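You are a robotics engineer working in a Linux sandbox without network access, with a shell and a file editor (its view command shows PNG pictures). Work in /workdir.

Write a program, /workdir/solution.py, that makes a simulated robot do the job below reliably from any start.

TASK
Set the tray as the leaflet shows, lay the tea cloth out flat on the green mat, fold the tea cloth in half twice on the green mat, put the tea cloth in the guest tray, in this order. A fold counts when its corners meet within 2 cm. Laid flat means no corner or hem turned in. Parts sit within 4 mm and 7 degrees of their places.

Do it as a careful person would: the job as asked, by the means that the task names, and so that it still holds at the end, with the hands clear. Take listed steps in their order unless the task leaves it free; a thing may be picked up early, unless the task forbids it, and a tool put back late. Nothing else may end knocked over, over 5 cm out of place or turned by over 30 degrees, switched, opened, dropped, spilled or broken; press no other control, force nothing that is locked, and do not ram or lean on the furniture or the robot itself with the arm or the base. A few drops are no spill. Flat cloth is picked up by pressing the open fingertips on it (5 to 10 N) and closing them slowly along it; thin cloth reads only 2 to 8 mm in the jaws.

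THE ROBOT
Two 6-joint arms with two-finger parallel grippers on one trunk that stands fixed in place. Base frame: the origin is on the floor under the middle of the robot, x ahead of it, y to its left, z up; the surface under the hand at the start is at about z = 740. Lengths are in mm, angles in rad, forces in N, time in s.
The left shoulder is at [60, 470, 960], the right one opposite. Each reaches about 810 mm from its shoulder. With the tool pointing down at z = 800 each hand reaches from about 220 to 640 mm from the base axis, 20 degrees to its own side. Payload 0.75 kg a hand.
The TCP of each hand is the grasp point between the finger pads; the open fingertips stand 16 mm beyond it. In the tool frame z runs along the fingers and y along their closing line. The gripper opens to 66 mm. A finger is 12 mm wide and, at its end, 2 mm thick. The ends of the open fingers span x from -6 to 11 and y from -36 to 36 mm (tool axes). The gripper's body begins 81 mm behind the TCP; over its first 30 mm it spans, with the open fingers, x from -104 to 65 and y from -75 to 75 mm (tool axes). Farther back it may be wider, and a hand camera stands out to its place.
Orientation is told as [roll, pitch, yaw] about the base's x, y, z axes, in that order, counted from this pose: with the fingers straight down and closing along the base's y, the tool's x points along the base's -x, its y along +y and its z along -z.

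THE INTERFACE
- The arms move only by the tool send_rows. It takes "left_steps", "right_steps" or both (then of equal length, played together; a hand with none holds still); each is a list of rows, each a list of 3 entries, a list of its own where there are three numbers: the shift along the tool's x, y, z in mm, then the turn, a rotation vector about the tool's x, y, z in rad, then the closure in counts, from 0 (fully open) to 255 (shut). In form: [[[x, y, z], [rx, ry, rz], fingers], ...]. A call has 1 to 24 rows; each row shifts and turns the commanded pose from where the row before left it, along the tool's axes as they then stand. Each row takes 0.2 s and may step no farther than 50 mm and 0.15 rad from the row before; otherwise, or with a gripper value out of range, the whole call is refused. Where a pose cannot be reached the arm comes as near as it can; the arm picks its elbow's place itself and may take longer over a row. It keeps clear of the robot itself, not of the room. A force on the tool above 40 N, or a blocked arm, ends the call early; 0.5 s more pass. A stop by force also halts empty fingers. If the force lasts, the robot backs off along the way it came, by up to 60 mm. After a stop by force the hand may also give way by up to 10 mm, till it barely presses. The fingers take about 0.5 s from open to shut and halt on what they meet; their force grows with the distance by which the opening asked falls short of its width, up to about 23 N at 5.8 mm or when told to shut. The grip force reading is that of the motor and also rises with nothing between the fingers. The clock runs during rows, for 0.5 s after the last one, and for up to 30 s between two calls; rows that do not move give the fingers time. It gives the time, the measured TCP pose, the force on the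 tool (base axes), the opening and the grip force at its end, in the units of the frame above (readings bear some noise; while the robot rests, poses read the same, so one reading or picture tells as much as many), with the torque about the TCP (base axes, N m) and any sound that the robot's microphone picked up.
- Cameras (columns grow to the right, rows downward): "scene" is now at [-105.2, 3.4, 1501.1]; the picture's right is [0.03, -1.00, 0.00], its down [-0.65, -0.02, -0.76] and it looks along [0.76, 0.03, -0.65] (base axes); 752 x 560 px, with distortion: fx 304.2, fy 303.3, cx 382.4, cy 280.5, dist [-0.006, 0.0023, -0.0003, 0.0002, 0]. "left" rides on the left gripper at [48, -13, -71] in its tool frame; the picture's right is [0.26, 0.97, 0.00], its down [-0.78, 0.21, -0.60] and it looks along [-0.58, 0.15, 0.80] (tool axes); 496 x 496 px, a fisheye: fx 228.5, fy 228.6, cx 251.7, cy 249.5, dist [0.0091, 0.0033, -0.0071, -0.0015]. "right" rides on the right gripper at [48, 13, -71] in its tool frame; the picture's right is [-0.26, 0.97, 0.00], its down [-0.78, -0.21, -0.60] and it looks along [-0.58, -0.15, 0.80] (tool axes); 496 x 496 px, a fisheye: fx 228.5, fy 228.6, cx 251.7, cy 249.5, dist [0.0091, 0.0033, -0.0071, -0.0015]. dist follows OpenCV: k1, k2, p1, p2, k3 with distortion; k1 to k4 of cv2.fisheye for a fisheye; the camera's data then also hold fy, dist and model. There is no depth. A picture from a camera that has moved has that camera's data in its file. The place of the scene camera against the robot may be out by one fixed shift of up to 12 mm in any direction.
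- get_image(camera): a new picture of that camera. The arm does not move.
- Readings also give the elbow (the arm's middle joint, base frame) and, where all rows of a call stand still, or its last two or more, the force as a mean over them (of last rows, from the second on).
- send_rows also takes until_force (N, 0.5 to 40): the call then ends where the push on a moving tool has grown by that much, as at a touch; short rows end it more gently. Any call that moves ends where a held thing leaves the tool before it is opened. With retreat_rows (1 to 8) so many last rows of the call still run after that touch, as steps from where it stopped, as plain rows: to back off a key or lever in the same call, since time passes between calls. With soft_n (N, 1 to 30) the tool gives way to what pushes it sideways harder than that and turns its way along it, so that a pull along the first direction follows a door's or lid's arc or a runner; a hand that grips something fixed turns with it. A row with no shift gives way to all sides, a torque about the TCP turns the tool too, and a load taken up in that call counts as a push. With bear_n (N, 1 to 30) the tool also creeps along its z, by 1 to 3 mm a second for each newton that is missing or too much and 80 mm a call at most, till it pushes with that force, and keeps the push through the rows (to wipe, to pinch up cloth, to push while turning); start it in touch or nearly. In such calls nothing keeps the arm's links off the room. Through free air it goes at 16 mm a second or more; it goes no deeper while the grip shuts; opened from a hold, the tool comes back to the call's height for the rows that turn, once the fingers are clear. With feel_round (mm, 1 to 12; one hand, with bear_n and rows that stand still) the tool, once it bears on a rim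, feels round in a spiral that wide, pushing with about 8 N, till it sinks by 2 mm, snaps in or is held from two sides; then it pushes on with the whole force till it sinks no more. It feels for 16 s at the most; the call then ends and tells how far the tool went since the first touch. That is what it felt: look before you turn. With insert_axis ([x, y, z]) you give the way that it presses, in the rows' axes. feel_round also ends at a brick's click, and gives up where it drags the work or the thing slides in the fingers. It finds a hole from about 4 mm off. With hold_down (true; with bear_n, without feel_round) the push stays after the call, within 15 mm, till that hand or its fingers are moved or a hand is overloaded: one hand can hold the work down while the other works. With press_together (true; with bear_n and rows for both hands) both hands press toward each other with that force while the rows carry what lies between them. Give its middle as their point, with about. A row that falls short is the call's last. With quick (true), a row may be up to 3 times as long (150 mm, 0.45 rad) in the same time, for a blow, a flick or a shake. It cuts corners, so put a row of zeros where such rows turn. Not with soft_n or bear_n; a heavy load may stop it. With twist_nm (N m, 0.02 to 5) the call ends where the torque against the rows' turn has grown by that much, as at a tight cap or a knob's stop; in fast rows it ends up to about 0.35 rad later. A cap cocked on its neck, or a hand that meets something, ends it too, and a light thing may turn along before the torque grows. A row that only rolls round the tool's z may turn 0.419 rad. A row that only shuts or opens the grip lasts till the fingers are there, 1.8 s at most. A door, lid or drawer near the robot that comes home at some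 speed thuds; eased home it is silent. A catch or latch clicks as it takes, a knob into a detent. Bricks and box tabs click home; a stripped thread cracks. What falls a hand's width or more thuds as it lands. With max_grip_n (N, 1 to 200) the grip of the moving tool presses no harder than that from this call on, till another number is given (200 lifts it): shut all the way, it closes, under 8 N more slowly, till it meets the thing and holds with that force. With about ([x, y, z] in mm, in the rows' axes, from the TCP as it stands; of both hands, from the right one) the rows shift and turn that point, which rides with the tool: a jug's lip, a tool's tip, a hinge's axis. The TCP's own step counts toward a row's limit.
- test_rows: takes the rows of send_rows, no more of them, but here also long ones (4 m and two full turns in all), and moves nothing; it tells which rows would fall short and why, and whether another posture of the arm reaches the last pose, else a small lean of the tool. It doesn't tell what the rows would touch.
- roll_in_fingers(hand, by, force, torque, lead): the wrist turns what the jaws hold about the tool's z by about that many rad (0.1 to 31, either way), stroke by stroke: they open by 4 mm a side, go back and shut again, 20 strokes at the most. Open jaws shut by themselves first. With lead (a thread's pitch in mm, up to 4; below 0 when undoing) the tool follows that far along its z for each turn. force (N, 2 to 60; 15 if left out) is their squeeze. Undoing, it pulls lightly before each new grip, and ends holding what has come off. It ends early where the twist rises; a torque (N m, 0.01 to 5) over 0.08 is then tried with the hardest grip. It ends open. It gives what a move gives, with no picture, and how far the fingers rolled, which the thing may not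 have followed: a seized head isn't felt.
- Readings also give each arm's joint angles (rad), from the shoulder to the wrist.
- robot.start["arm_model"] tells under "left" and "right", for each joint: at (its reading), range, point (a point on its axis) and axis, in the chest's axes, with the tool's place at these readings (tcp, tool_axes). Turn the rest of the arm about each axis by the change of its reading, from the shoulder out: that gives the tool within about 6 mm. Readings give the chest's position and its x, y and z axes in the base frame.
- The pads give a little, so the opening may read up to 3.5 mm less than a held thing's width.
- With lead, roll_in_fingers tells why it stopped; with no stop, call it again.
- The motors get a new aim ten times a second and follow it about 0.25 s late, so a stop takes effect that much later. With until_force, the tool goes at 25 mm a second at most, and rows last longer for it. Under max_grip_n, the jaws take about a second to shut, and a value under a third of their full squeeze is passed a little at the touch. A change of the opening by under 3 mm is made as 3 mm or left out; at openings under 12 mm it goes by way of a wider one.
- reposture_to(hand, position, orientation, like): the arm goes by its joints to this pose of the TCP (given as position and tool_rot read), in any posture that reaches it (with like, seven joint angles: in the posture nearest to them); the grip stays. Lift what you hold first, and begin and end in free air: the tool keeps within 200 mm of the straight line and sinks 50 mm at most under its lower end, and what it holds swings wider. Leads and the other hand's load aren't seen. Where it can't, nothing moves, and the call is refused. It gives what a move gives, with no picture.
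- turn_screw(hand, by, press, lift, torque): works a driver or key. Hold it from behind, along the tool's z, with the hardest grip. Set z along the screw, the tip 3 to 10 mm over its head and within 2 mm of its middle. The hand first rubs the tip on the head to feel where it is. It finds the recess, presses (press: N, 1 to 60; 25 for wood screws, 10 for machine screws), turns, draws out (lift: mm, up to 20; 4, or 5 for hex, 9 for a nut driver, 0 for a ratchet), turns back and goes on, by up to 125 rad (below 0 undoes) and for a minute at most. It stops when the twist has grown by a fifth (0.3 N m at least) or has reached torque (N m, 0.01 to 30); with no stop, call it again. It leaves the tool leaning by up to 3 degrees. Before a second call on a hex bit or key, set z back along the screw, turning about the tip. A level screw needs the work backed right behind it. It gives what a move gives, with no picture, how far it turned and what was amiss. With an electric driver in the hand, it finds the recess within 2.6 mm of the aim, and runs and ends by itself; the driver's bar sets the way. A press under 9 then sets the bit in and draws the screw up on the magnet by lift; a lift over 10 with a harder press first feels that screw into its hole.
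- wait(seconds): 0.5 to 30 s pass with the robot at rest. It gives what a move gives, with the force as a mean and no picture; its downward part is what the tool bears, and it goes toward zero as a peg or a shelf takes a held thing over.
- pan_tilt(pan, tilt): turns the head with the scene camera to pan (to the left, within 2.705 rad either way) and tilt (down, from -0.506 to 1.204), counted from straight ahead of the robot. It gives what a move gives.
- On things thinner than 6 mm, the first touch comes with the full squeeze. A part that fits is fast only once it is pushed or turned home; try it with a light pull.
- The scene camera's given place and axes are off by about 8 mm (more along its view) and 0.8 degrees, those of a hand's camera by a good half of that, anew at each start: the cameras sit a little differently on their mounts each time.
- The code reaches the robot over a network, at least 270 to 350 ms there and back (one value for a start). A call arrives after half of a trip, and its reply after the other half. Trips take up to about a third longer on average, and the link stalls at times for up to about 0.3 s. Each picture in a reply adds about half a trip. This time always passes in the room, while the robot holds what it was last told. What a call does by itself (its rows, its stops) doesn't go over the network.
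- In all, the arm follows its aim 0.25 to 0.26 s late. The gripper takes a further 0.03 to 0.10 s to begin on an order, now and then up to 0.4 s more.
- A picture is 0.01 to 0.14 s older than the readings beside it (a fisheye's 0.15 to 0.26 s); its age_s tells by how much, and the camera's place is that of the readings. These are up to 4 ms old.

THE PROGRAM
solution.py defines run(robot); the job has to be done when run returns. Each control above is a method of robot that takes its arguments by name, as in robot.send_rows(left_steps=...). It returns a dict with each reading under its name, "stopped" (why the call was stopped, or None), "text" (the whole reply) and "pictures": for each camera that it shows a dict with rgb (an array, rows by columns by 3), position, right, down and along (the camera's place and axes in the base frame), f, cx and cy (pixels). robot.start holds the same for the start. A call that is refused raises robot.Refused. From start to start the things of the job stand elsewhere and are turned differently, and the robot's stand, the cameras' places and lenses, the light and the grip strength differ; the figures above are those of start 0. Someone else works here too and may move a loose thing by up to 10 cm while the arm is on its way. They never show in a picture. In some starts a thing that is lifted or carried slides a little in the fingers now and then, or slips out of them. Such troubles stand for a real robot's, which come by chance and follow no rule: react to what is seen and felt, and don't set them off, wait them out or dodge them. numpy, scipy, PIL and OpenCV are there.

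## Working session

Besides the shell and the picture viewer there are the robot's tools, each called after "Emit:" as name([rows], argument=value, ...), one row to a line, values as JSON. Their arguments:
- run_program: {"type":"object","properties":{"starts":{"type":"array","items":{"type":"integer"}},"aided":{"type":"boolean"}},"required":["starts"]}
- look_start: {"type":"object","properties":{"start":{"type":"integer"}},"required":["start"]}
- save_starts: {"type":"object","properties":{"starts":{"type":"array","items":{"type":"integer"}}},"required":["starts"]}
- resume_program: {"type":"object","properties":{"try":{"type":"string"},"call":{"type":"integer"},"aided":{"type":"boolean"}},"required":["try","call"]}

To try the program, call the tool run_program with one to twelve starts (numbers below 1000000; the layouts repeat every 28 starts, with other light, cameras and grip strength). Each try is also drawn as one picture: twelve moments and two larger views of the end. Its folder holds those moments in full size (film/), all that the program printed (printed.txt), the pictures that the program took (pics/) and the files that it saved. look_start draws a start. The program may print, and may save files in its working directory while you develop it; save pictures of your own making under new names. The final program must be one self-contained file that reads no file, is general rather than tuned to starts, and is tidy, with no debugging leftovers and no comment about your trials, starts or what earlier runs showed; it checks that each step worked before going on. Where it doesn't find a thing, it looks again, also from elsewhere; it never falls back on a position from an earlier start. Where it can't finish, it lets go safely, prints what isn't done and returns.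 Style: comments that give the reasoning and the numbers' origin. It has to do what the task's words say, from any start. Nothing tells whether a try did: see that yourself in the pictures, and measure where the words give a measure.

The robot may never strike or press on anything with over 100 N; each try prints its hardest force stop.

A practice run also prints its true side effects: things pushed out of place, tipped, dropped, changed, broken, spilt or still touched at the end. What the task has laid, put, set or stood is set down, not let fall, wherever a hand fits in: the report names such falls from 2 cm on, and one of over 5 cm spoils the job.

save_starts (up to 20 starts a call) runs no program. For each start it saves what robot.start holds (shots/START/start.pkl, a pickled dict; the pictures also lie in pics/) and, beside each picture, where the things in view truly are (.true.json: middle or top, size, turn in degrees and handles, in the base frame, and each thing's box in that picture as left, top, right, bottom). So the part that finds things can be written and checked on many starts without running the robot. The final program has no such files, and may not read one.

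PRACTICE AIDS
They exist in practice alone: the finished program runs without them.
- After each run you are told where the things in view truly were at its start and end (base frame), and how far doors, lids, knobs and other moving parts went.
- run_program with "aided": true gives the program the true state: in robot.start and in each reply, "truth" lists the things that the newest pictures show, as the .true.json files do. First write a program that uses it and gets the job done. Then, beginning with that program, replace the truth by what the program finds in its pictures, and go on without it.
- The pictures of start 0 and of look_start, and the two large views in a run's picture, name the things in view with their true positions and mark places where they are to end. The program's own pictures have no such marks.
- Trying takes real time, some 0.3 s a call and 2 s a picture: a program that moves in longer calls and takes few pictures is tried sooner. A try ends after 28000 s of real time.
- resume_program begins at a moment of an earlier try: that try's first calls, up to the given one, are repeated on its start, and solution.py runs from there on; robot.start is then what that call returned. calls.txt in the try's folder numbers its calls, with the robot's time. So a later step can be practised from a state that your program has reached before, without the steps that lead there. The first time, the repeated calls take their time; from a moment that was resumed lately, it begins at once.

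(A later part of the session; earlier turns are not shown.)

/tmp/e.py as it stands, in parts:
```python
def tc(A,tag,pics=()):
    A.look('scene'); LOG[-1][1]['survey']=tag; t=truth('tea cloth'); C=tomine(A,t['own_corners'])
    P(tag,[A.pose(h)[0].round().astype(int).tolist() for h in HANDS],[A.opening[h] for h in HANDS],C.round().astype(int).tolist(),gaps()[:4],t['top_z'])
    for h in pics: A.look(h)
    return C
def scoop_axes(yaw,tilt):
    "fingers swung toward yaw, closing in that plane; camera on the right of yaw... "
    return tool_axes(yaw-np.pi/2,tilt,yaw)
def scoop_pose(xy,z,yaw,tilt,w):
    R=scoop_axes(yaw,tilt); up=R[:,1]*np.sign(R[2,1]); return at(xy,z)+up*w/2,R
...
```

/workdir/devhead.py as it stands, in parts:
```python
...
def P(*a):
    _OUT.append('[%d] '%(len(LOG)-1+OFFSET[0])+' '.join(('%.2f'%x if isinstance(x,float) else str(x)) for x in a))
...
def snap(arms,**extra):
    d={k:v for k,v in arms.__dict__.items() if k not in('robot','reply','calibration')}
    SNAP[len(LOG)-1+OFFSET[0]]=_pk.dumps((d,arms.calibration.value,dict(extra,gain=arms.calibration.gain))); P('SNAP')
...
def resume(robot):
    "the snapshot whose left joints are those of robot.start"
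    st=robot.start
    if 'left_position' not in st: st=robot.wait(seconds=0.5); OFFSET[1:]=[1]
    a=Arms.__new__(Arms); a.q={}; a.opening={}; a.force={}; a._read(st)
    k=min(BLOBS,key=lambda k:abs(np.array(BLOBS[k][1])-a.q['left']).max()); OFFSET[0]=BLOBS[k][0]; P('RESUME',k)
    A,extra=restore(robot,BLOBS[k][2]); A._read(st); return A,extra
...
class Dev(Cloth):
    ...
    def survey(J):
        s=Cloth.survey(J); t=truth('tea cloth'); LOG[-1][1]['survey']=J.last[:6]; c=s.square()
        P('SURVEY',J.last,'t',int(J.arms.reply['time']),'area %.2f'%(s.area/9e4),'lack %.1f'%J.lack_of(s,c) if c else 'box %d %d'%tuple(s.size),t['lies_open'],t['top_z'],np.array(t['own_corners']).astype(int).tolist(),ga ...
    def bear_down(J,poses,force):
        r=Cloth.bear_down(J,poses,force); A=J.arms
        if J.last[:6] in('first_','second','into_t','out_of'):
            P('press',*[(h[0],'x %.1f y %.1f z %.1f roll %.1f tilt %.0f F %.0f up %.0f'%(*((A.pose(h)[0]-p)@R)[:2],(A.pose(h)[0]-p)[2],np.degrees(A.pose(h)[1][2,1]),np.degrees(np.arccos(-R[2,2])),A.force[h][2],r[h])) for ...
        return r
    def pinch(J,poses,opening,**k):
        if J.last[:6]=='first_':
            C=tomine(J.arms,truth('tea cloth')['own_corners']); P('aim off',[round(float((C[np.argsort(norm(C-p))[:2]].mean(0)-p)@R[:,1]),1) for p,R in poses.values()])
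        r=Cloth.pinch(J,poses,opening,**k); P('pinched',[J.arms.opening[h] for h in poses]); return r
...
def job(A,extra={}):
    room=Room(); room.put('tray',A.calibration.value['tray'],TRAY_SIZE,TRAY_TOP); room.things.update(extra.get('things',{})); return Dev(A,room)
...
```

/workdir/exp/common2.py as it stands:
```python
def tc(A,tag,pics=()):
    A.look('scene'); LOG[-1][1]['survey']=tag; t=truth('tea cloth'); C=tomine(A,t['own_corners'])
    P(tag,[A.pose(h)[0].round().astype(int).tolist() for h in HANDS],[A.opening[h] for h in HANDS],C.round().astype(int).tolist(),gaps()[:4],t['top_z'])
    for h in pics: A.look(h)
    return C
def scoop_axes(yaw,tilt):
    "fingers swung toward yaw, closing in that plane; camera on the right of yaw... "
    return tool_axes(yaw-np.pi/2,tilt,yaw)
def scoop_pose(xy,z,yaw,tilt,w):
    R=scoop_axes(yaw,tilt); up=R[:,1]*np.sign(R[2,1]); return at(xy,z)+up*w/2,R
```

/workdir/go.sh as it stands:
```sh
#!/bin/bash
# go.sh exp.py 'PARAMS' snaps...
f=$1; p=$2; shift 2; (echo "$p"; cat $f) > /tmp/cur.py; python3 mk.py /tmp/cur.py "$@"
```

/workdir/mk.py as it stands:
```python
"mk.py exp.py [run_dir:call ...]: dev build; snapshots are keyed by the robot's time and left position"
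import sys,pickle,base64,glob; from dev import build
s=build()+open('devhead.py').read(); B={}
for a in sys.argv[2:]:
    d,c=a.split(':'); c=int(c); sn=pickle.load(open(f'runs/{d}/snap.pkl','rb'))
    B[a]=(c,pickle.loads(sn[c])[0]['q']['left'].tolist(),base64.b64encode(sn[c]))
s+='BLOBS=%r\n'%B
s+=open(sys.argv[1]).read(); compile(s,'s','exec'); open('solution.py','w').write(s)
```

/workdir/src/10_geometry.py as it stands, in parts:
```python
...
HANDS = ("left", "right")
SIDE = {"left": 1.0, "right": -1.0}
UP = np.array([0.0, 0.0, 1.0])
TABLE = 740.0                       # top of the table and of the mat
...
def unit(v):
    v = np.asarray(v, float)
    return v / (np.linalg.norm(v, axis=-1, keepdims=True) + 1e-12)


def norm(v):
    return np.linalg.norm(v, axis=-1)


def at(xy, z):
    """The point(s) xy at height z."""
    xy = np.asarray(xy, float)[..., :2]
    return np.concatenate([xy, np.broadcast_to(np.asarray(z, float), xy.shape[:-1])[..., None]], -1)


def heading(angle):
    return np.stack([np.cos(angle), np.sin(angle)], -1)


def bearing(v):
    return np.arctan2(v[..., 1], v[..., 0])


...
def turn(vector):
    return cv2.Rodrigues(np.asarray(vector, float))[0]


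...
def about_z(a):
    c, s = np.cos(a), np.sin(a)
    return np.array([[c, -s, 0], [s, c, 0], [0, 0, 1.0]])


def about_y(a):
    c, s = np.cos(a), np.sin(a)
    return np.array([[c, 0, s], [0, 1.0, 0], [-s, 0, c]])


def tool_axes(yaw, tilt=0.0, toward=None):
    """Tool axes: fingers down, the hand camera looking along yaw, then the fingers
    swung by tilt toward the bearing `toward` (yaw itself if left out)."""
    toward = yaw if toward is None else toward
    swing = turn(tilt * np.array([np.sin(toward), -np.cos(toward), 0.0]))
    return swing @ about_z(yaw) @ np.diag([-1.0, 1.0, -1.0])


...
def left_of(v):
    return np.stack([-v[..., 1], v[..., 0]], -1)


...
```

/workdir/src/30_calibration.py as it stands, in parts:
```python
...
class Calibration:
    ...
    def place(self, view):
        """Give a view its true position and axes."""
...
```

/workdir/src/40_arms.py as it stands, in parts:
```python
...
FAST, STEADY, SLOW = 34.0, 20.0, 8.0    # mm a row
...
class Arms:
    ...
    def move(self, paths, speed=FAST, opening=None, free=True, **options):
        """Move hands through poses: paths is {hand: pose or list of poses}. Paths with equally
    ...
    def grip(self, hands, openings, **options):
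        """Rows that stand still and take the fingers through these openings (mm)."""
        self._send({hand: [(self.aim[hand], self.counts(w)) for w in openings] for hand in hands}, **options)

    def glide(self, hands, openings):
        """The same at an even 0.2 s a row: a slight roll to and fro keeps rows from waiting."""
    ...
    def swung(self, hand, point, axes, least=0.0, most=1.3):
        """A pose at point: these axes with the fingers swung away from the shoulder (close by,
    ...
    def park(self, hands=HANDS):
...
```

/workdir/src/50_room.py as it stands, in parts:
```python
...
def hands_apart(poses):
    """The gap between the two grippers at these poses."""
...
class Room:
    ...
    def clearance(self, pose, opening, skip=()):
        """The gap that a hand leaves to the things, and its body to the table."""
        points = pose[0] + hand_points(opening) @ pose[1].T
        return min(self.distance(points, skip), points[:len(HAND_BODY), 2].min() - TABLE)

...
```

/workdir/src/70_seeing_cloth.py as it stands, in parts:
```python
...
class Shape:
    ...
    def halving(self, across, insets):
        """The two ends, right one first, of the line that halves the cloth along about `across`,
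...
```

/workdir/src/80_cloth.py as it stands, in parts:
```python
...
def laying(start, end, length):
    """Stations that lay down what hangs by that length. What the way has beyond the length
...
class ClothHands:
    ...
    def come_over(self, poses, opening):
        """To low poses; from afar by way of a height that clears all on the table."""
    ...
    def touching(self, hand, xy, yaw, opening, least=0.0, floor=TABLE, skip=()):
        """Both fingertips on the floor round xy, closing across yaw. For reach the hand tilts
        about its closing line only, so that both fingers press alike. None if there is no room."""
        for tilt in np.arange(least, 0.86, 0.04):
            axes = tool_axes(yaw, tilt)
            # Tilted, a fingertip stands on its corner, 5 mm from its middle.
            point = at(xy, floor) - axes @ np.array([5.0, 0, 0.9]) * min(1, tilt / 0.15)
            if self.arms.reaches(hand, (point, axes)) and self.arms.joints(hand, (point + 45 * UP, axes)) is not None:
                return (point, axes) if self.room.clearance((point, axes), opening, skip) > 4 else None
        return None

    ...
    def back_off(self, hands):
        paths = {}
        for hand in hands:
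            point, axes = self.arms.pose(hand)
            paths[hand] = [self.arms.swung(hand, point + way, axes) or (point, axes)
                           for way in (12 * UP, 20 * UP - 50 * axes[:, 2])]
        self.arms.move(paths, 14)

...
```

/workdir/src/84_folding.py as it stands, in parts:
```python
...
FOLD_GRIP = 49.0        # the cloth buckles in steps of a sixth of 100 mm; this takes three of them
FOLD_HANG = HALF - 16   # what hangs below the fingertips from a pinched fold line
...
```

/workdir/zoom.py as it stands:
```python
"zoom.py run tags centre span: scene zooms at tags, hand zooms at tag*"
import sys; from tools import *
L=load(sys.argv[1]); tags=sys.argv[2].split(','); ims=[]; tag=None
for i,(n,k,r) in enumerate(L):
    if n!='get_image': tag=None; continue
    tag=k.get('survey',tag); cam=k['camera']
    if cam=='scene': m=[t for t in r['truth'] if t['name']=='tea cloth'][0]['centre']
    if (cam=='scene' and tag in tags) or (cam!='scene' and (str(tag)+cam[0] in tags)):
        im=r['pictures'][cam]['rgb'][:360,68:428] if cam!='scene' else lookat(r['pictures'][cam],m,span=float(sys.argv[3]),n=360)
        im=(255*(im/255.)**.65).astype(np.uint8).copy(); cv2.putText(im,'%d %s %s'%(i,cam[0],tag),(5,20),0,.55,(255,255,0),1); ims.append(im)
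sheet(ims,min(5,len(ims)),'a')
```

View /workdir/v/a.png

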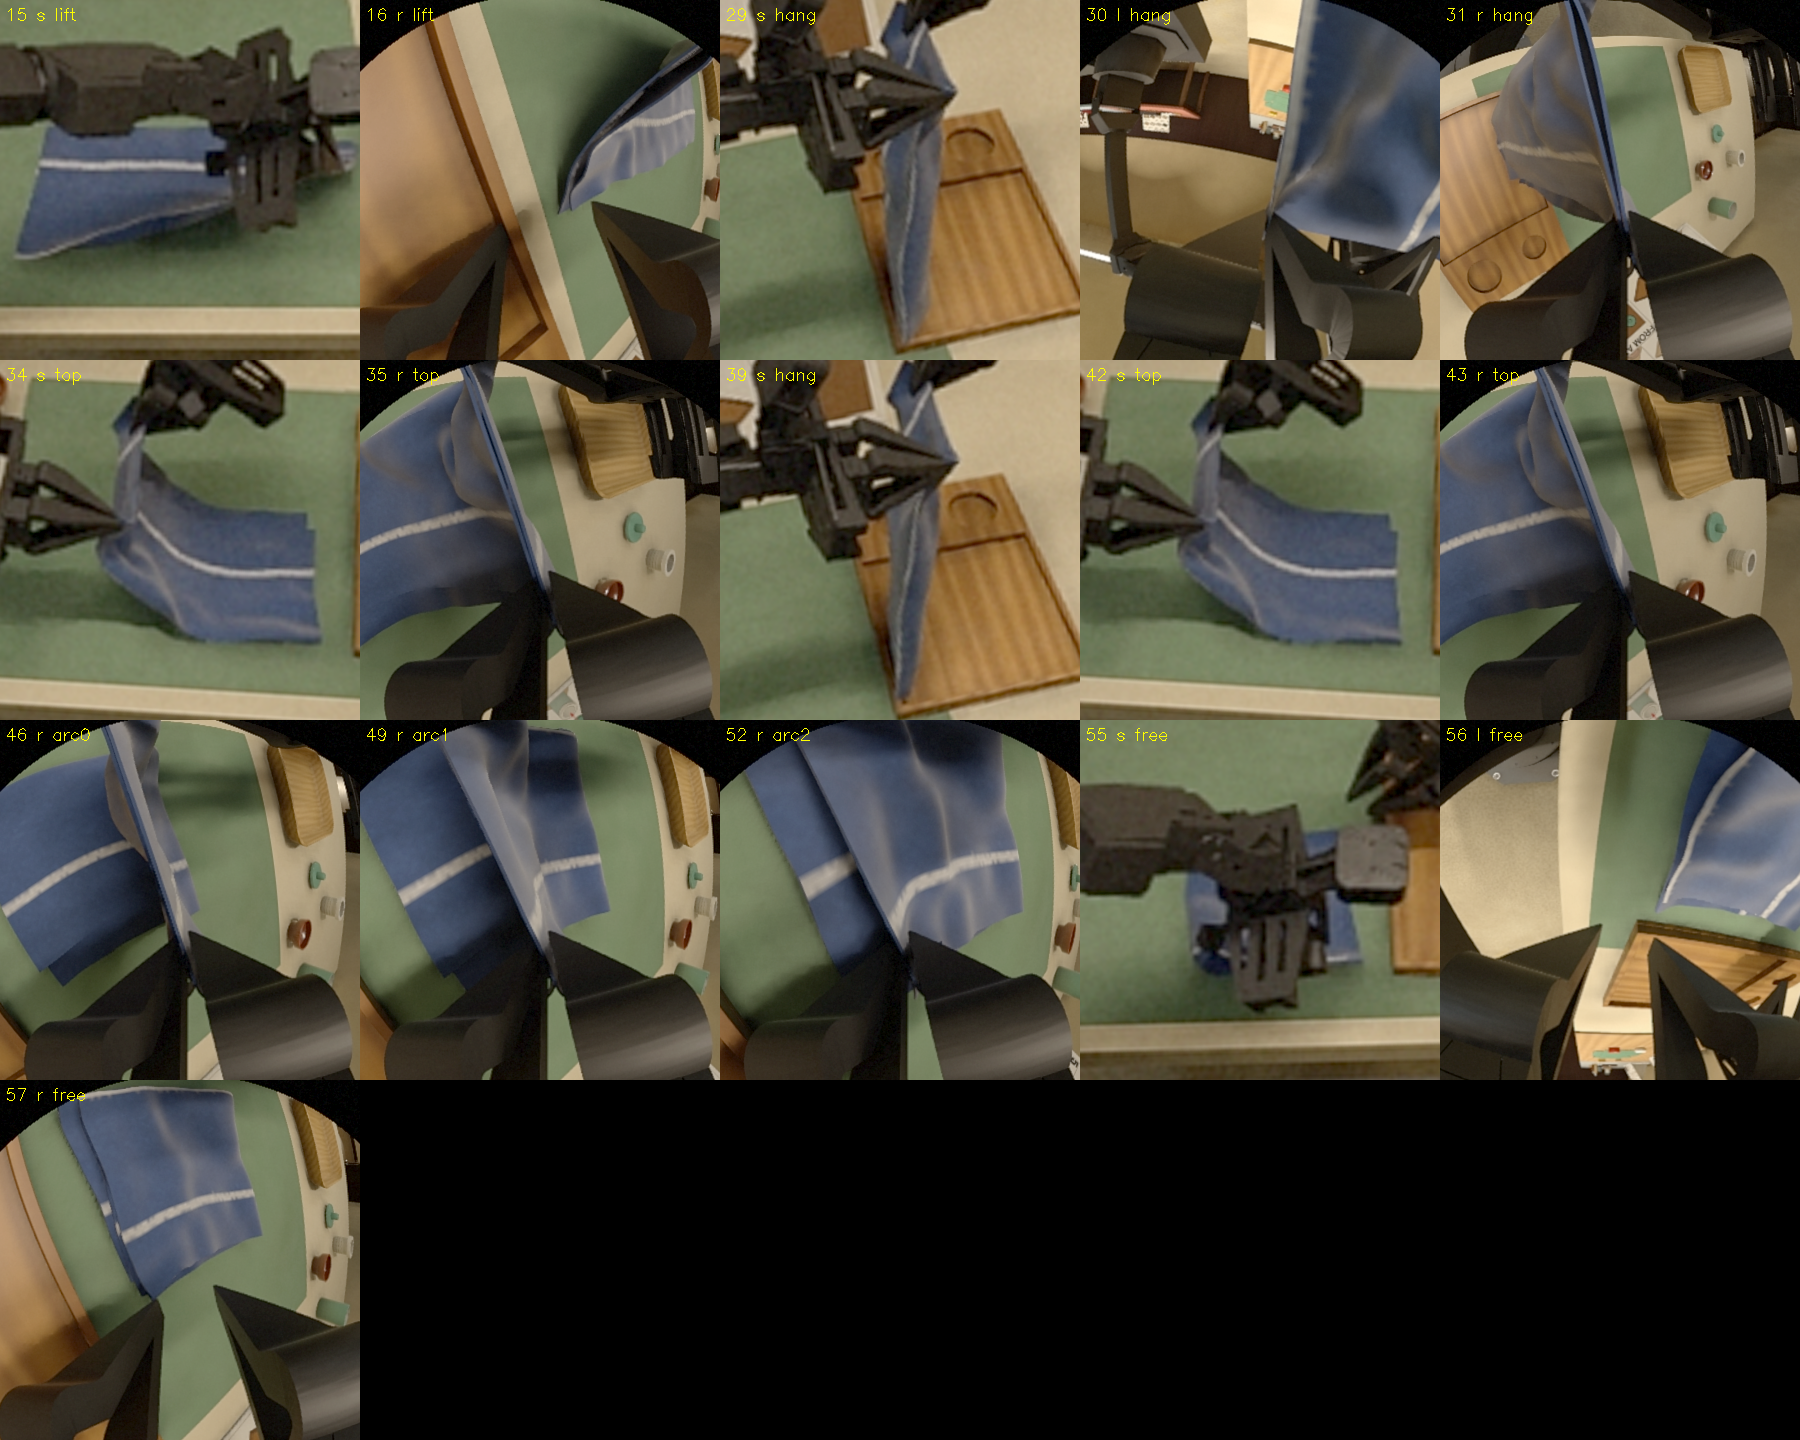

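```bash
cd /workdir && cat runs/071_start22/out.txt | cut -c1-200; echo; cat runs/069_start22/out.txt | cut -c1-200 | tail -14; echo; cat runs/072_start22/out.txt | cut -c1-200
```

```text
[139] RESUME 057_start22:139
[141] SURVEY in t 340 area 0.48 box 156 303 0.52 756.00 [[443, -126, 742], [446, -119, 747], [444, 172, 742], [439, 172, 741]] [8, 5, 298, 291, 298, 291]
[141] SNAP
[142] start [[291, 641, 985], [290, -640, 987]] [31.9, 32.6] [[443, -126, 742], [446, -119, 747], [444, 172, 742], [439, 172, 741]] [8, 5, 298, 291] 756.00
[146] onflange [[304, -114, 746], [289, -639, 987]] [39.6, 32.6] [[443, -126, 742], [446, -119, 747], [444, 172, 742], [439, 172, 741]] [8, 5, 298, 291] 756.00
[149] gripped [[303, -115, 746], [289, -639, 987]] [1.8, 32.6] [[428, -134, 742], [430, -128, 746], [445, 166, 742], [441, 165, 741]] [6, 4, 299, 294] 756.00
[153] lift [[327, -103, 834], [402, -159, 766]] [1.8, 40.5] [[418, -144, 741], [419, -138, 744], [443, 158, 742], [438, 157, 741]] [6, 5, 302, 297] 842.00
[154] edge [ 418.6 -140.6] [-1.   0.3]
[156] under [[327, -102, 835], [400, -100, 757]] [1.8, 40.5] [[431, -136, 752], [431, -131, 756], [443, 157, 742], [438, 157, 741]] [5, 5, 293, 288] 844.00
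[160] shut [[328, -102, 837], [398, -112, 747]] [1.8, 3.1] [[421, -140, 756], [426, -123, 772], [444, 146, 742], [439, 145, 741]] [18, 5, 286, 270] 846.00
[162] in hand [[-22.4 -15.2 -25.3]
 [-27.6   8.1 -25.9]]
[162] SNAP
[167] hang [[325, -170, 1039], [435, -169, 1031]] [1.8, 2.6] [[460, -193, 1049], [456, -186, 1058], [463, -166, 769], [455, -169, 767]] [8, 9, 25, 21] 1058.00
[172] top [[324, 84, 883], [434, 87, 883]] [1.8, 2.6] [[457, 63, 905], [453, 68, 912], [478, -70, 743], [457, -81, 743]] [6, 24, 144, 140] 912.00
[177] hang [[323, -169, 1036], [434, -171, 1029]] [1.8, 2.6] [[456, -195, 1049], [452, -190, 1056], [465, -168, 768], [456, -170, 765]] [6, 9, 25, 26] 1056.00
[180] top [[325, 84, 882], [435, 86, 883]] [1.8, 2.6] [[458, 63, 904], [454, 68, 911], [478, -74, 743], [458, -81, 743]] [6, 21, 144, 144] 911.00
[185] hang [[324, -169, 1034], [435, -170, 1028]] [1.8, 2.6] [[457, -193, 1048], [454, -189, 1055], [468, -167, 767], [459, -169, 764]] [5, 9, 24, 26] 1055.00
[188] top [[325, 83, 884], [434, 85, 885]] [1.8, 2.6] [[457, 63, 906], [454, 66, 912], [484, -67, 743], [461, -80, 744]] [4, 26, 143, 136] 912.00
[189] in hand [[-22.8  -3.6 -30.1]
 [-19.8   2.5 -32.9]]
[191] arc0 [[335, -7, 854], [446, -3, 841]] [1.8, 2.6] [[469, -26, 862], [466, -22, 868], [484, -60, 743], [461, -74, 744]] [5, 27, 49, 42] 868.00
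[194] arc1 [[343, -39, 796], [452, -32, 799]] [1.8, 2.6] [[475, -55, 820], [472, -52, 825], [484, -60, 743], [461, -74, 744]] [4, 27, 24, 14] 825.00
[197] arc2 [[341, -47, 753], [451, -41, 752]] [1.8, 2.6] [[474, -64, 772], [472, -61, 778], [484, -59, 743], [461, -73, 746]] [4, 27, 16, 12] 778.00
[201] free [[332, -29, 813], [450, -76, 805]] [23.8, 23.8] [[475, -81, 741], [474, -79, 748], [483, -63, 744], [460, -77, 743]] [2, 27, 16, 18] 773.00
[206] SURVEY in t 468 area 0.26 box 172 152 0.27 773.00 [[475, -81, 741], [474, -79, 748], [483, -63, 744], [460, -77, 743]] [2, 27, 16, 18, 20, 14]
[206] SNAP
[206] real 307.12

[168] RESUME 067_start22:168
[169] start [[325, -84, 824], [381, -96, 756]] [1.8, 2.4] [[409, -121, 761], [418, -112, 770], [431, 156, 742], [426, 156, 741]] [13, 5, 278, 268] 832.00
[173] hang [[316, -189, 1012], [403, -189, 1017]] [1.8, 2.4] [[433, -211, 1024], [438, -204, 1031], [381, -177, 741], [364, -168, 741]] [9, 19, 81, 63] 1031.00
[177] brush [[315, -91, 966], [406, -90, 983]] [1.8, 2.4] [[433, -116, 991], [441, -106, 997], [387, -156, 744], [375, -167, 741]] [13, 16, 77, 74] 997.00
[179] top [[315, 75, 866], [404, 76, 877]] [1.8, 2.4] [[431, 50, 886], [440, 61, 892], [380, -104, 743], [363, -113, 741]] [14, 19, 177, 176] 892.00
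[183] arc0 [[265, -27, 838], [353, -35, 839]] [1.8, 2.4] [[383, -59, 845], [389, -50, 851], [382, -96, 743], [366, -106, 741]] [11, 19, 50, 47] 852.00
[187] arc1 [[243, -53, 793], [332, -61, 796]] [1.8, 2.4] [[360, -86, 803], [370, -69, 812], [383, -96, 743], [366, -106, 741]] [20, 20, 21, 30] 812.00
[190] TEXT left hand out of reach, approached as far as the arm can: row 6 (row 6: the arm would meet the robot's body; short by 6.0 mm and 0.0 rad)
[191] arc2 [[242, -58, 771], [331, -69, 761]] [1.8, 2.4] [[362, -89, 762], [368, -84, 772], [383, -96, 743], [366, -106, 741]] [8, 20, 17, 19] 781.00
[196] free [[234, -38, 831], [333, -102, 817]] [23.8, 24.4] [[359, -109, 759], [361, -105, 761], [383, -96, 743], [366, -107, 741]] [4, 20, 7, 24] 773.00
[201] SURVEY in t 428 area 0.24 box 158 158 0.27 773.00 [[359, -109, 759], [361, -105, 761], [383, -96, 743], [366, -107, 741]] [4, 20, 7, 24, 27, 5]
[201] SNAP
[201] real 142.18

[122] RESUME 034_start22:122
[124] SURVEY in t 292 area 0.97 lack 0.6 0.98 749.00 [[295, -129, 743], [591, -112, 745], [581, 176, 741], [281, 168, 744]] [296, 300, 297, 288, 418, 418]
[124] SNAP
[124] aim off [-3.2, -2.0]
[126] press ('l', 'x 0.2 y 0.6 z 1.9 roll 0.1 tilt 0 F 8 up -2') ('r', 'x -3.4 y -1.5 z 2.0 roll -0.5 tilt 0 F 6 up -2')
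[129] pinched [2.2, 2.2]
[129] [[True, True, True, True], [True, True, True, True]] 88.13
[133] hang [[518, 145, 913], [518, -114, 917]] [2.2, 2.2] [[514, -146, 783], [543, -139, 802], [519, 152, 792], [507, 150, 779]] [30, 12, 296, 292] 923.00
[135] [[True, True, True, True, True, True, True, True, True, True, True, True], [True, True, True, True, True, True, True, True, True, True, True, True]] 17.40
[138] laid [[337, 147, 748], [337, -117, 747]] [2.2, 2.2] [[471, -144, 743], [471, -136, 748], [473, 157, 742], [470, 157, 741]] [8, 3, 301, 293] 758.00
[144] free [[303, 146, 858], [302, -117, 856]] [14.3, 14.1] [[471, -144, 743], [471, -136, 748], [473, 157, 742], [470, 157, 741]] [8, 3, 301, 293] 756.00
[148] SURVEY first_ t 345 area 0.48 box 158 310 0.52 756.00 [[471, -144, 743], [471, -136, 748], [473, 157, 742], [470, 157, 741]] [8, 3, 301, 293, 301, 293]
[148] SNAP
[151] side [[291, 641, 985], [382, -186, 767]] [14.3, 66.0] [[471, -144, 743], [471, -136, 748], [473, 157, 742], [470, 157, 741]] [8, 3, 301, 293] 756.00
[156] side [[384, 216, 767], [291, -642, 982]] [66.0, 66.0] [[471, -144, 743], [471, -136, 748], [473, 157, 742], [470, 157, 741]] [8, 3, 301, 293] 756.00
[158] real 166.51
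```

```bash
cd /workdir && cat > exp/e49.py <<'EOF'
@harness
def run(robot):
    A,x=resume(robot); J=job(A,x); J.room.things.pop('tray'); s=J.survey(); C=tc(A,'start')
    P('box',s.place,s.size)
    def side(tag):
        J.come_over({'right':(np.array([385.,-150,790]),tool_axes(np.pi/2,.3))},66); A.grip(['right'],[66]); tc(A,tag,['right']); A.park(['right'])
    side('s0')
    near=s.outline[abs(s.outline[:,1]-(-60))<6][:,0].min(); P('near',near)
    for k,(dx,y,way) in enumerate(((14,-62,22),(30,-30,22))):
        pose=J.touching('right',np.array([near+dx,y]),0.0,30.,.2); 
        J.come_over({'right':(pose[0]+45*UP,pose[1])},30.)
        A.move({'right':[(pose[0]+22*UP,pose[1])]},SLOW); A.grip(['right'],[30.]); tc(A,'over%d'%k,['right'])
        A.move({'right':[(pose[0]+[way*.6,0,6],pose[1]),(pose[0]+[way*.9,0,0],pose[1]),(pose[0]+[way,0,-1],pose[1])]},4,free=False); tc(A,'end%d'%k,['right']); P(A.force['right'])
        J.back_off(['right']); side('s%d'%(k+1))
    J.survey()
EOF
(cat exp/common2.py exp/e49.py) > /tmp/e.py; ./go.sh /tmp/e.py '' 073_start22:208 2>&1
```

```text
(no output)
```

Emit:
resume_program(try="073_start22", call=208, aided=true)

```text
start 22: the program ran to its end; ended at 537 s after 38 calls; force stops 0; side effects: none; picture: runs/075_start22/film.png
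truly, at the start (base frame, mm): drip bowl middle [605.0, 271.0, 755.0], turned -81.0 degrees; tea mug middle [740.0, 322.0, 777.0], turned 99.0 degrees; tea infuser middle [618.0, 445.0, 764.0], turned -53.0 degrees; mug lid middle [527.0, 377.0, 754.0], turned 92.0 degrees; tea cloth middle [361.0, 362.0, 760.0], its own corners [[282.0, 439.0, 750.0], [296.0, 270.0, 749.0], [430.0, 276.0, 745.0], [437.0, 454.0, 745.0]], 32% lying open; green mat top [465.0, 30.0, 740.0], turned -90.0 degrees; tray top [413.0, -300.0, 746.0], turned -90.0 degrees; bamboo basket middle [363.0, 362.0, 755.0], turned -88.0 degrees
truly, at the end (base frame, mm): drip bowl middle [605.0, 271.0, 755.0], turned -81.0 degrees; tea mug middle [740.0, 322.0, 777.0], turned 99.0 degrees; tea infuser middle [618.0, 445.0, 764.0], turned -53.0 degrees; mug lid middle [527.0, 377.0, 754.0], turned 92.0 degrees; tea cloth middle [412.0, -3.0, 745.0], its own corners [[488.0, -69.0, 743.0], [488.0, -67.0, 755.0], [496.0, -62.0, 744.0], [474.0, -72.0, 743.0]], 28% lying open; green mat top [465.0, 30.0, 740.0], turned -90.0 degrees; tray top [413.0, -226.0, 746.0], turned -93.0 degrees; bamboo basket middle [363.0, 360.0, 755.0], turned -88.0 degrees; red tin middle [410.0, -970.0, 750.0], turned -90.0 degrees
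```

```bash
cd /workdir && cat runs/075_start22/out.txt | cut -c1-200; python3 zoom.py 075 s0r,over0r,end0r,s1r,over1r,end1r,s2r,s0,s1,s2 260 2>&1
```

```text
[208] RESUME 073_start22:208
[210] SURVEY in t 465 area 0.26 box 170 156 0.28 767.00 [[469, -84, 743], [469, -82, 755], [478, -77, 744], [456, -86, 743]] [2, 24, 13, 10, 11, 14]
[210] SNAP
[211] start [[291, 641, 988], [290, -641, 989]] [23.8, 24.4] [[469, -84, 743], [469, -82, 755], [478, -77, 744], [456, -86, 743]] [2, 24, 13, 10] 767.00
[211] box [403.7 -12.2   0. ] [171.  156.4]
[214] s0 [[290, 640, 988], [386, -149, 790]] [23.8, 65.6] [[469, -84, 743], [469, -82, 755], [478, -77, 744], [456, -86, 743]] [2, 24, 13, 10] 767.00
[216] near 328.20
[220] over0 [[289, 640, 989], [346, -61, 764]] [23.8, 29.7] [[469, -84, 743], [469, -82, 755], [478, -77, 744], [456, -86, 743]] [2, 24, 13, 10] 767.00
[223] end0 [[289, 640, 989], [366, -58, 746]] [23.8, 29.7] [[480, -74, 743], [480, -72, 755], [488, -67, 744], [467, -77, 743]] [2, 23, 13, 9] 767.00
[224] [-4.1 -3.7  9.7]
[228] s1 [[289, 640, 989], [384, -151, 790]] [23.8, 65.6] [[481, -74, 743], [480, -72, 755], [489, -67, 744], [467, -77, 743]] [2, 24, 14, 10] 767.00
[234] over1 [[289, 640, 990], [365, -27, 765]] [23.8, 29.7] [[481, -74, 743], [480, -72, 755], [489, -67, 744], [467, -77, 743]] [2, 24, 14, 10] 767.00
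[237] end1 [[289, 640, 990], [383, -25, 745]] [23.8, 29.7] [[487, -70, 743], [487, -68, 755], [495, -63, 744], [473, -73, 743]] [2, 24, 14, 9] 767.00
[238] [-3.3 -3.7  6. ]
[242] s2 [[289, 640, 990], [384, -151, 791]] [23.8, 65.6] [[488, -69, 743], [488, -67, 755], [496, -62, 744], [474, -72, 743]] [2, 24, 14, 9] 767.00
[246] SURVEY in t 535 area 0.26 box 170 156 0.28 767.00 [[488, -69, 743], [488, -67, 755], [496, -62, 744], [474, -72, 743]] [2, 24, 14, 9, 11, 15]
[246] SNAP
[246] real 96.21
```

View /workdir/v/a.png

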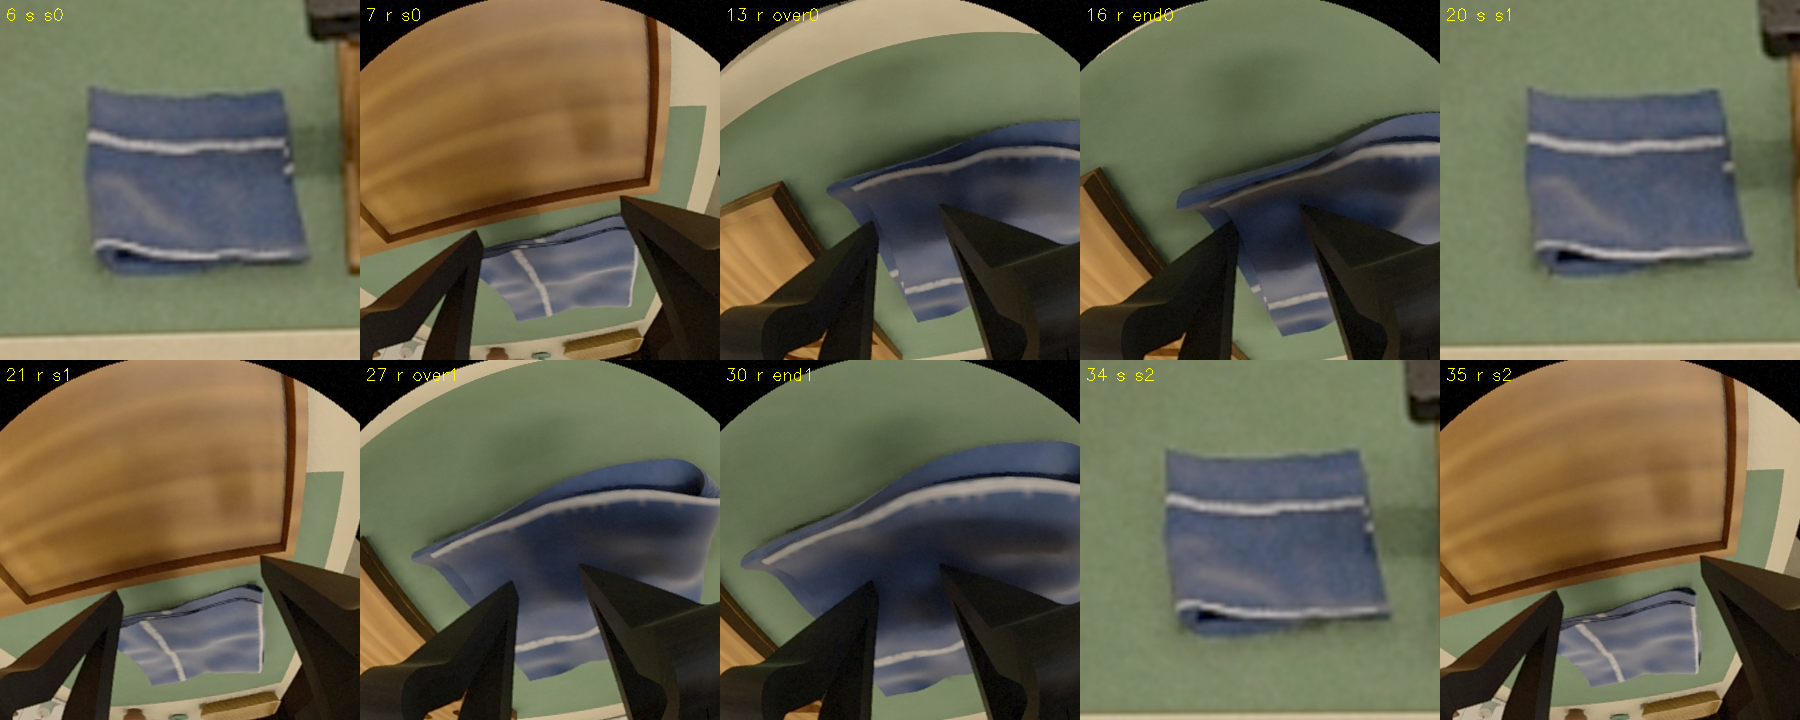

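```bash
cd /workdir
cat > exp/f1.py <<'EOF'
def fold1(A,J):
    s=J.survey()
    right, left = s.halving(heading(s.place[2]), (INSET, INSET)); b=heading(s.place[2])*-BIAS; right=right+b; left=left+b
    span=norm(left-right); mid=(left+right)/2; a0=bearing(left-right); e=unit(left-right)
    for off in PRE:
        if off: ps={'left':J.touching('left',mid+off*e,bearing(-e),FOLD_GRIP,.5),'right':J.touching('right',mid-off*e,bearing(e),FOLD_GRIP,.5)}
        else: ps={'right':J.touching('right',mid,bearing(e),FOLD_GRIP,0.)}
        J.last='first_'; J.pinch(ps,FOLD_GRIP,lift=12.); tc(A,'pre',list(ps)); A.grip(list(ps),[20.]); J.back_off(list(ps)); J.survey(); tc(A,'pre2')
    poses = {"left": J.touching("left", left, bearing(right - left), FOLD_GRIP),"right": J.touching("right", right, bearing(left - right), FOLD_GRIP)}
    J.last='first_'; J.pinch(poses,FOLD_GRIP)
    def go(pts,v=12,sp=0,**k):
        ps={h:[(at(np.array([x,y])+SIDE[h]*(span+sp)/2*heading(a),TABLE+z),about_z(a-np.pi/2)@about_y(-lean)@about_z(np.pi/2-a0)@poses[h][1]) for x,y,z,a,lean in pts] for h in HANDS}
        A.move(ps,v,**k)
    q=np.pi/2; L=FOLD_HANG
    go([(*mid,80,a0,0),(*mid,165,a0,0),(XC+L+50,YC,165,q,.6),(XC+L+50,YC,175,q,LEAN)],sp=TAUT); A.grip(HANDS,[0]*4); tc(A,'hang1',HANDS); P(A.force)
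    d=laying(np.array([XC+L+50,YC,0,q,LEAN]),np.array([XC+30,YC,18,q,LOW]),L-6)
    d[:,4]=np.interp(d[:,2],(18,60,150),(LOW,LOW+.25,LEAN))
    go([tuple(r) for r in d]+[(XC+22,YC,ZEND+1,q,LOW),(XC,YC,ZEND,q,LOW)],10,sp=TAUT); tc(A,'laid',HANDS); P(A.force)
    ps={h:A.pose(h) for h in HANDS}
    A.move({h:(p+R[:,1]*np.sign(R[2,1])*7,R) for h,(p,R) in ps.items()},4,opening=14.); A.grip(HANDS,[14.])
    A.move({h:[(p+R[:,1]*np.sign(R[2,1])*7-d*R[:,2]+up*UP,R) for d,up in ((30,-8),(50,10),(60,60))] for h,(p,R) in ps.items()},8)
    s=J.survey(); tc(A,'one'); return s
def foldB(A,J,s):
    C=tc(A,'start')
    held=np.argsort(C[:,1])[:2]; foot=np.argsort(C[:,1])[2:]
    O=C[held].mean(0)[:2]; u=unit(C[foot].mean(0)[:2]-O); v=-left_of(u)
    P1=O-KIN*v+INS*u
    pl=J.touching("left",P1,bearing(-u),40.,.4); pl=(at(P1,pl[0][2]),pl[1])
    J.come_over({'left':(pl[0]+30*UP,pl[1])},40.); J.bear_down({'left':pl},4.)
    A.glide(['left'],np.linspace(40,14,6)[1:]); A.grip(['left'],[0,0]); tc(A,'gripped',['left'])
    look=scoop_pose(O-45*v-50*u,TABLE+28,bearing(u),TILT,W)
    J.come_over({'right':look},W)
    A.move({'left':[A.swung('left',pl[0]+z*UP+at(a*v+z*.2*u,0),about_y(-.3*z/LIFT)@turn([-.25*z/LIFT,0,0])@pl[1]) for z,a in ((40,8),(LIFT,25))]},SLOW); C=tc(A,'lift',['right'])
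    O=C[held].mean(0)[:2]; e=unit(A.pose('left')[0][:2]-INS*u-O); n=-left_of(e); n*=np.sign(n@u); P('edge',O,e)
    path=[scoop_pose(O+a*e+d*n,TABLE+z,bearing(u),TILT,W) for a,d,z in ((35,-20,14),(35,-12,2),(35,DEPTH,2),(D,DEPTH,4))]; P('room',[round(J.room.clearance(p,W)) for p in path])
    A.move({'right':path},SLOW); C=tc(A,'under',['right'])
    end=scoop_pose(O+D*e+DEPTH*n,TABLE+4,bearing(u),TILT,12.)
    A.move({'right':end},4,opening=(W,12.)); A.grip(['right'],[0,0]); C=tc(A,'shut',HANDS)
    p,R=A.pose('right'); P('in hand',((C[held]-p)@R).round().tolist())
    snap(A,things=J.room.things,O=O,u=u,held=held,foot=foot)
    RK=pl[1]; X=450; L=272
    def both(X,y,z,th,span=SPAN,dy=0):
        d=np.array([0,-np.cos(th),np.sin(th)]); ps=np.array([X,y,TABLE+z]); pk=ps-[span,-dy,0]-DS*d; s=th/1.57
        return {'right':A.swung('right',ps,scoop_axes(np.pi/2,.73-SR*s)),'left':A.swung('left',pk,about_y(-.15*(1-s))@turn([-.25*(1-s)*(z>60)-ROT*s,0,0])@RK)}
    def go(pts,v=12):
        ps=[both(*p) for p in pts]; A.move({h:[p[h] for p in ps] for h in HANDS},v)
    go([(X-15,-115,70,.4,SPAN-10),(X,-115,140,1.1),(X,-100,220,1.57),(X,-80,L+25,1.57)])
    go([(X,-110,L+25,1.57),(X,YF-50,L+15,1.57)]); A.grip(HANDS,[0]*5); tc(A,'hang',HANDS)
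    go([(X,YF-20,L-5,1.57),(X,YF+40,L-20,1.57),(X,YF+100,L*.82,1.57),(X,YF+150,L*.69,1.57),(X,YF+205,140,1.57)]); C=tc(A,'top',['right'])
    p,R=A.pose('right'); P('in hand',((C[held]-p)@R).round().tolist())
    snap(A,things=J.room.things,O=O,u=u,held=held,foot=foot)
    f=C[foot].mean(0); end=f[:2]+[-22,28]; cy=f[1]+150
    go([(X+(end[0]-X)*min(1,a/60),cy+(end[1]-cy)*np.sin(np.radians(a)),12+(135-12)*np.cos(np.radians(a)),1.57*(1-a/90)) for a in (0,20,40,55,70,80,90)],8); C=tc(A,'arc',['right'])
    A.grip(HANDS,[24.]); J.back_off(HANDS); J.survey(); tc(A,'two')
EOF
cat > exp/e50.py <<'EOF'
@harness
def run(robot):
    A,x=resume(robot); J=job(A,x); s=fold1(A,J)
    if B: foldB(A,J,s)
EOF
cat > /tmp/base.txt <<'EOF'
XC=335;YC=15;LEAN=1.3;LOW=.72;BIAS=3;INSET=17;TAUT=0;ZEND=8;PRE=();KIN=138;INS=10;LIFT=100;TILT=.73;W=40;D=25;DEPTH=18;SPAN=110;DS=-12;YF=-120;ROT=0.9;SR=.05;B=1
EOF
(cat exp/common2.py exp/f1.py exp/e50.py) > /tmp/e.py; ./go.sh /tmp/e.py "$(cat /tmp/base.txt);PRE=(48,);TAUT=5" 034_start22:122 2>&1
```

```text
(no output)
```

Emit:
resume_program(try="034_start22", call=122, aided=true)

```text
start 22: the program ran to its end; ended at 293 s after 2 calls; force stops 0; side effects: none; picture: runs/076_start22/film.png
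truly, at the start (base frame, mm): drip bowl middle [605.0, 271.0, 755.0], turned -81.0 degrees; tea mug middle [740.0, 322.0, 777.0], turned 99.0 degrees; tea infuser middle [618.0, 445.0, 764.0], turned -53.0 degrees; mug lid middle [527.0, 377.0, 754.0], turned 92.0 degrees; tea cloth middle [361.0, 362.0, 760.0], its own corners [[282.0, 439.0, 750.0], [296.0, 270.0, 749.0], [430.0, 276.0, 745.0], [437.0, 454.0, 745.0]], 32% lying open; green mat top [465.0, 30.0, 740.0], turned -90.0 degrees; tray top [413.0, -300.0, 746.0], turned -90.0 degrees; bamboo basket middle [363.0, 362.0, 755.0], turned -88.0 degrees
truly, at the end (base frame, mm): drip bowl middle [605.0, 271.0, 755.0], turned -81.0 degrees; tea mug middle [740.0, 322.0, 777.0], turned 99.0 degrees; tea infuser middle [618.0, 445.0, 764.0], turned -53.0 degrees; mug lid middle [527.0, 377.0, 754.0], turned 92.0 degrees; tea cloth middle [438.0, 29.0, 742.0], its own corners [[295.0, -129.0, 743.0], [591.0, -112.0, 745.0], [581.0, 176.0, 741.0], [281.0, 168.0, 744.0]], 98% lying open; green mat top [465.0, 30.0, 740.0], turned -90.0 degrees; tray top [413.0, -300.0, 746.0], turned -90.0 degrees; bamboo basket middle [363.0, 360.0, 755.0], turned -88.0 degrees; red tin middle [410.0, -970.0, 750.0], turned -90.0 degrees
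```

```bash
cd /workdir; cat runs/076_start22/out.txt | cut -c1-200; python3 zoom.py 076 prer,pre2,hang1,hang1r,one,liftr,top,topr,arcr,two 360 2>&1
```

```text
[122] RESUME 034_start22:122
[124] SURVEY in t 292 area 0.97 lack 0.6 0.98 749.00 [[295, -129, 743], [591, -112, 745], [581, 176, 741], [281, 168, 744]] [296, 300, 297, 288, 418, 418]
[124] SNAP
[124] aim off [-3.2, -2.0]
[124] Traceback (most recent call last):
  File "solution.py", line 1583, in go
    try: f(Rec(robot))
         ~^^^^^^^^^^^^
  File "solution.py", line 1701, in run
    A,x=resume(robot); J=job(A,x); s=fold1(A,J)
                                     ~~~~~^^^^^
  File "solution.py", line 1652, in fold1
    J.last='first_'; J.pinch(ps,FOLD_GRIP,lift=12.); tc(A,'pre',list(ps)); A.grip(list(ps),[20.]); J.back_off(list(ps)); J.survey(); tc(A,'pre2')
                     ~~~~~~~^^^^^^^^^^^^^^^^^^^^^^^
  File "solution.py", line 1621, in pinch
    r=Cloth.pinch(J,poses,opening,**k); P('pinched',[J.arms.opening[h] for h in poses]); return r
  File "solution.py", line 1150, in pinch
    self.come_over({hand: (point + 30 * UP, axes) for hand, (point, axes) in poses.items()}, opening)
    ~~~~~~~~~~~~~~^^^^^^^^^^^^^^^^^^^^^^^^^^^^^^^^^^^^^^^^^^^^^^^^^^^^^^^^^^^^^^^^^^^^^^^^^^^^^^^^^^^
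  File "solution.py", line 1100, in come_over
    self.arms.move(paths, opening=opening)
    ~~~~~~~~~~~~~~^^^^^^^^^^^^^^^^^^^^^^^^
  File "solution.py", line 627, in move
    raise Trouble("the hands would touch each other")
<run_path>.Trouble: the hands would touch each other

[124] real 3.27
Traceback (most recent call last):
  File "/workdir/zoom.py", line 11, in <module>
    sheet(ims,min(5,len(ims)),'a')
    ~~~~~^^^^^^^^^^^^^^^^^^^^^^^^^
  File "/workdir/tools.py", line 23, in sheet
    h=max(i.shape[0] for i in ims); w=max(i.shape[1] for i in ims); rows=-(-len(ims)//cols)
ValueError: max() iterable argument is empty
```

View /workdir/v/a.png

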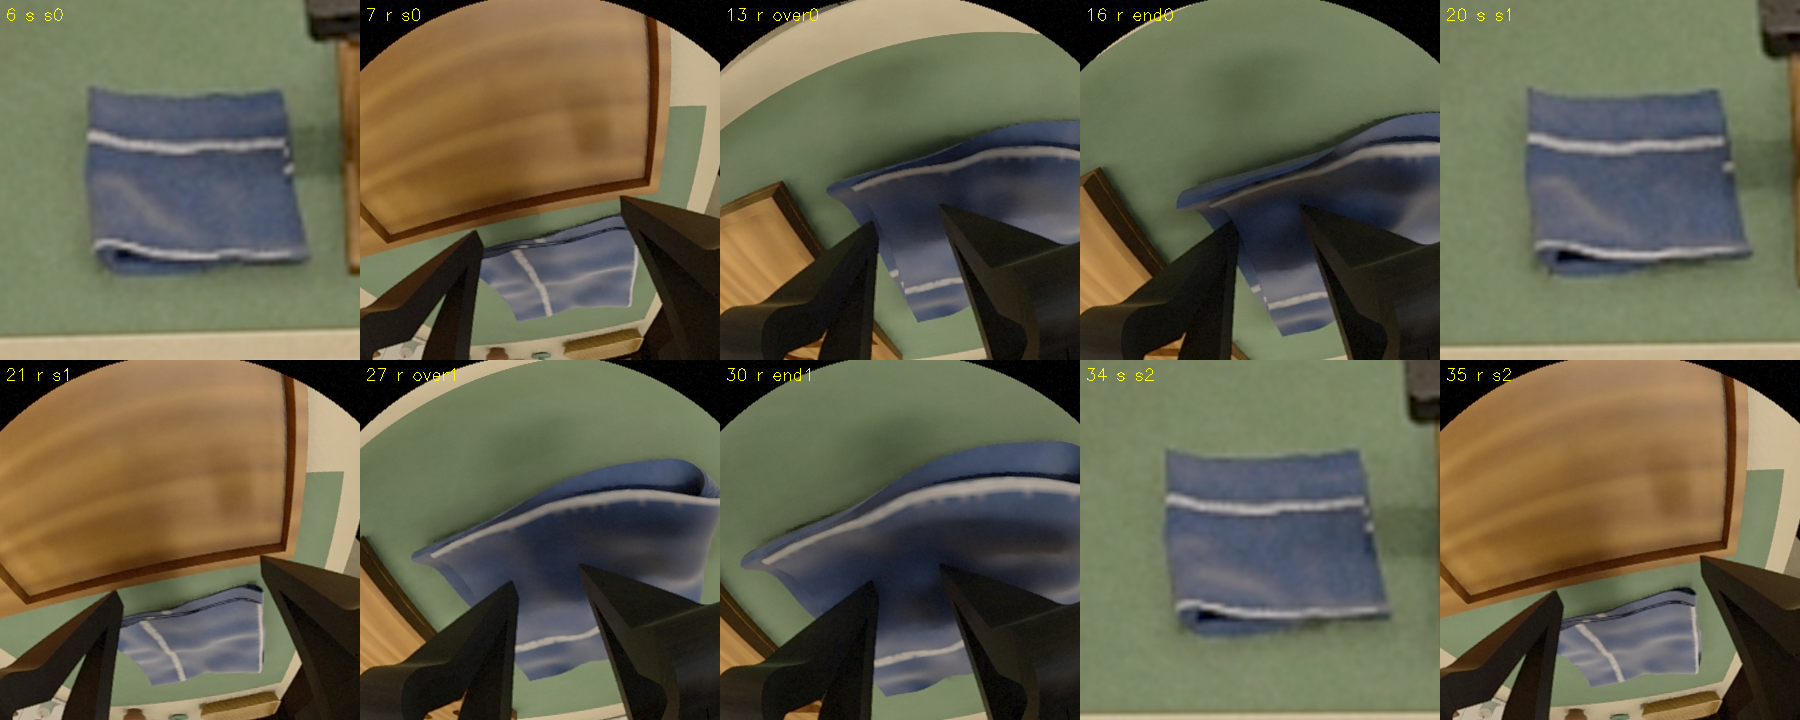

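```bash
cd /workdir && python3 - <<'EOF'
import re
s=open('src/80_cloth.py').read()
s=s.replace("point = at(xy, floor) - axes @ np.array([5.0, 0, 0.9]) * min(1, tilt / 0.15)","point = at(xy, floor) - axes @ np.array([5.0, 0, 0.9]) * np.clip(tilt / 0.15, -1, 1)")
open('src/80_cloth.py','w').write(s)
s=open('exp/f1.py').read()
s=s.replace("J.touching('left',mid+off*e,bearing(-e),FOLD_GRIP,.5),'right':J.touching('right',mid-off*e,bearing(e),FOLD_GRIP,.5)}","J.touching('left',mid+off*e,bearing(e),FOLD_GRIP,-.35),'right':J.touching('right',mid-off*e,bearing(-e),FOLD_GRIP,-.35)}; P(hands_apart(list(ps.values())))")
open('exp/f1.py','w').write(s)
EOF
(cat exp/common2.py exp/f1.py exp/e50.py) > /tmp/e.py; ./go.sh /tmp/e.py "$(cat /tmp/base.txt);PRE=(50,);TAUT=5" 034_start22:122 2>&1; rm v/a.png
```

```text
(no output)
```

Emit:
resume_program(try="034_start22", call=122, aided=true)

```text
start 22: the program ran to its end; ended at 465 s after 80 calls; force stops 0; side effects: none; picture: runs/077_start22/film.png
truly, at the start (base frame, mm): drip bowl middle [605.0, 271.0, 755.0], turned -81.0 degrees; tea mug middle [740.0, 322.0, 777.0], turned 99.0 degrees; tea infuser middle [618.0, 445.0, 764.0], turned -53.0 degrees; mug lid middle [527.0, 377.0, 754.0], turned 92.0 degrees; tea cloth middle [361.0, 362.0, 760.0], its own corners [[282.0, 439.0, 750.0], [296.0, 270.0, 749.0], [430.0, 276.0, 745.0], [437.0, 454.0, 745.0]], 32% lying open; green mat top [465.0, 30.0, 740.0], turned -90.0 degrees; tray top [413.0, -300.0, 746.0], turned -90.0 degrees; bamboo basket middle [363.0, 362.0, 755.0], turned -88.0 degrees
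truly, at the end (base frame, mm): drip bowl middle [605.0, 271.0, 755.0], turned -81.0 degrees; tea mug middle [740.0, 322.0, 777.0], turned 99.0 degrees; tea infuser middle [618.0, 445.0, 764.0], turned -53.0 degrees; mug lid middle [527.0, 377.0, 754.0], turned 92.0 degrees; tea cloth middle [412.0, -18.0, 746.0], its own corners [[494.0, -100.0, 742.0], [493.0, -79.0, 749.0], [485.0, -75.0, 742.0], [486.0, -75.0, 744.0]], 27% lying open; green mat top [465.0, 30.0, 740.0], turned -90.0 degrees; tray top [413.0, -300.0, 746.0], turned -90.0 degrees; bamboo basket middle [363.0, 360.0, 755.0], turned -88.0 degrees; red tin middle [410.0, -970.0, 750.0], turned -90.0 degrees
```

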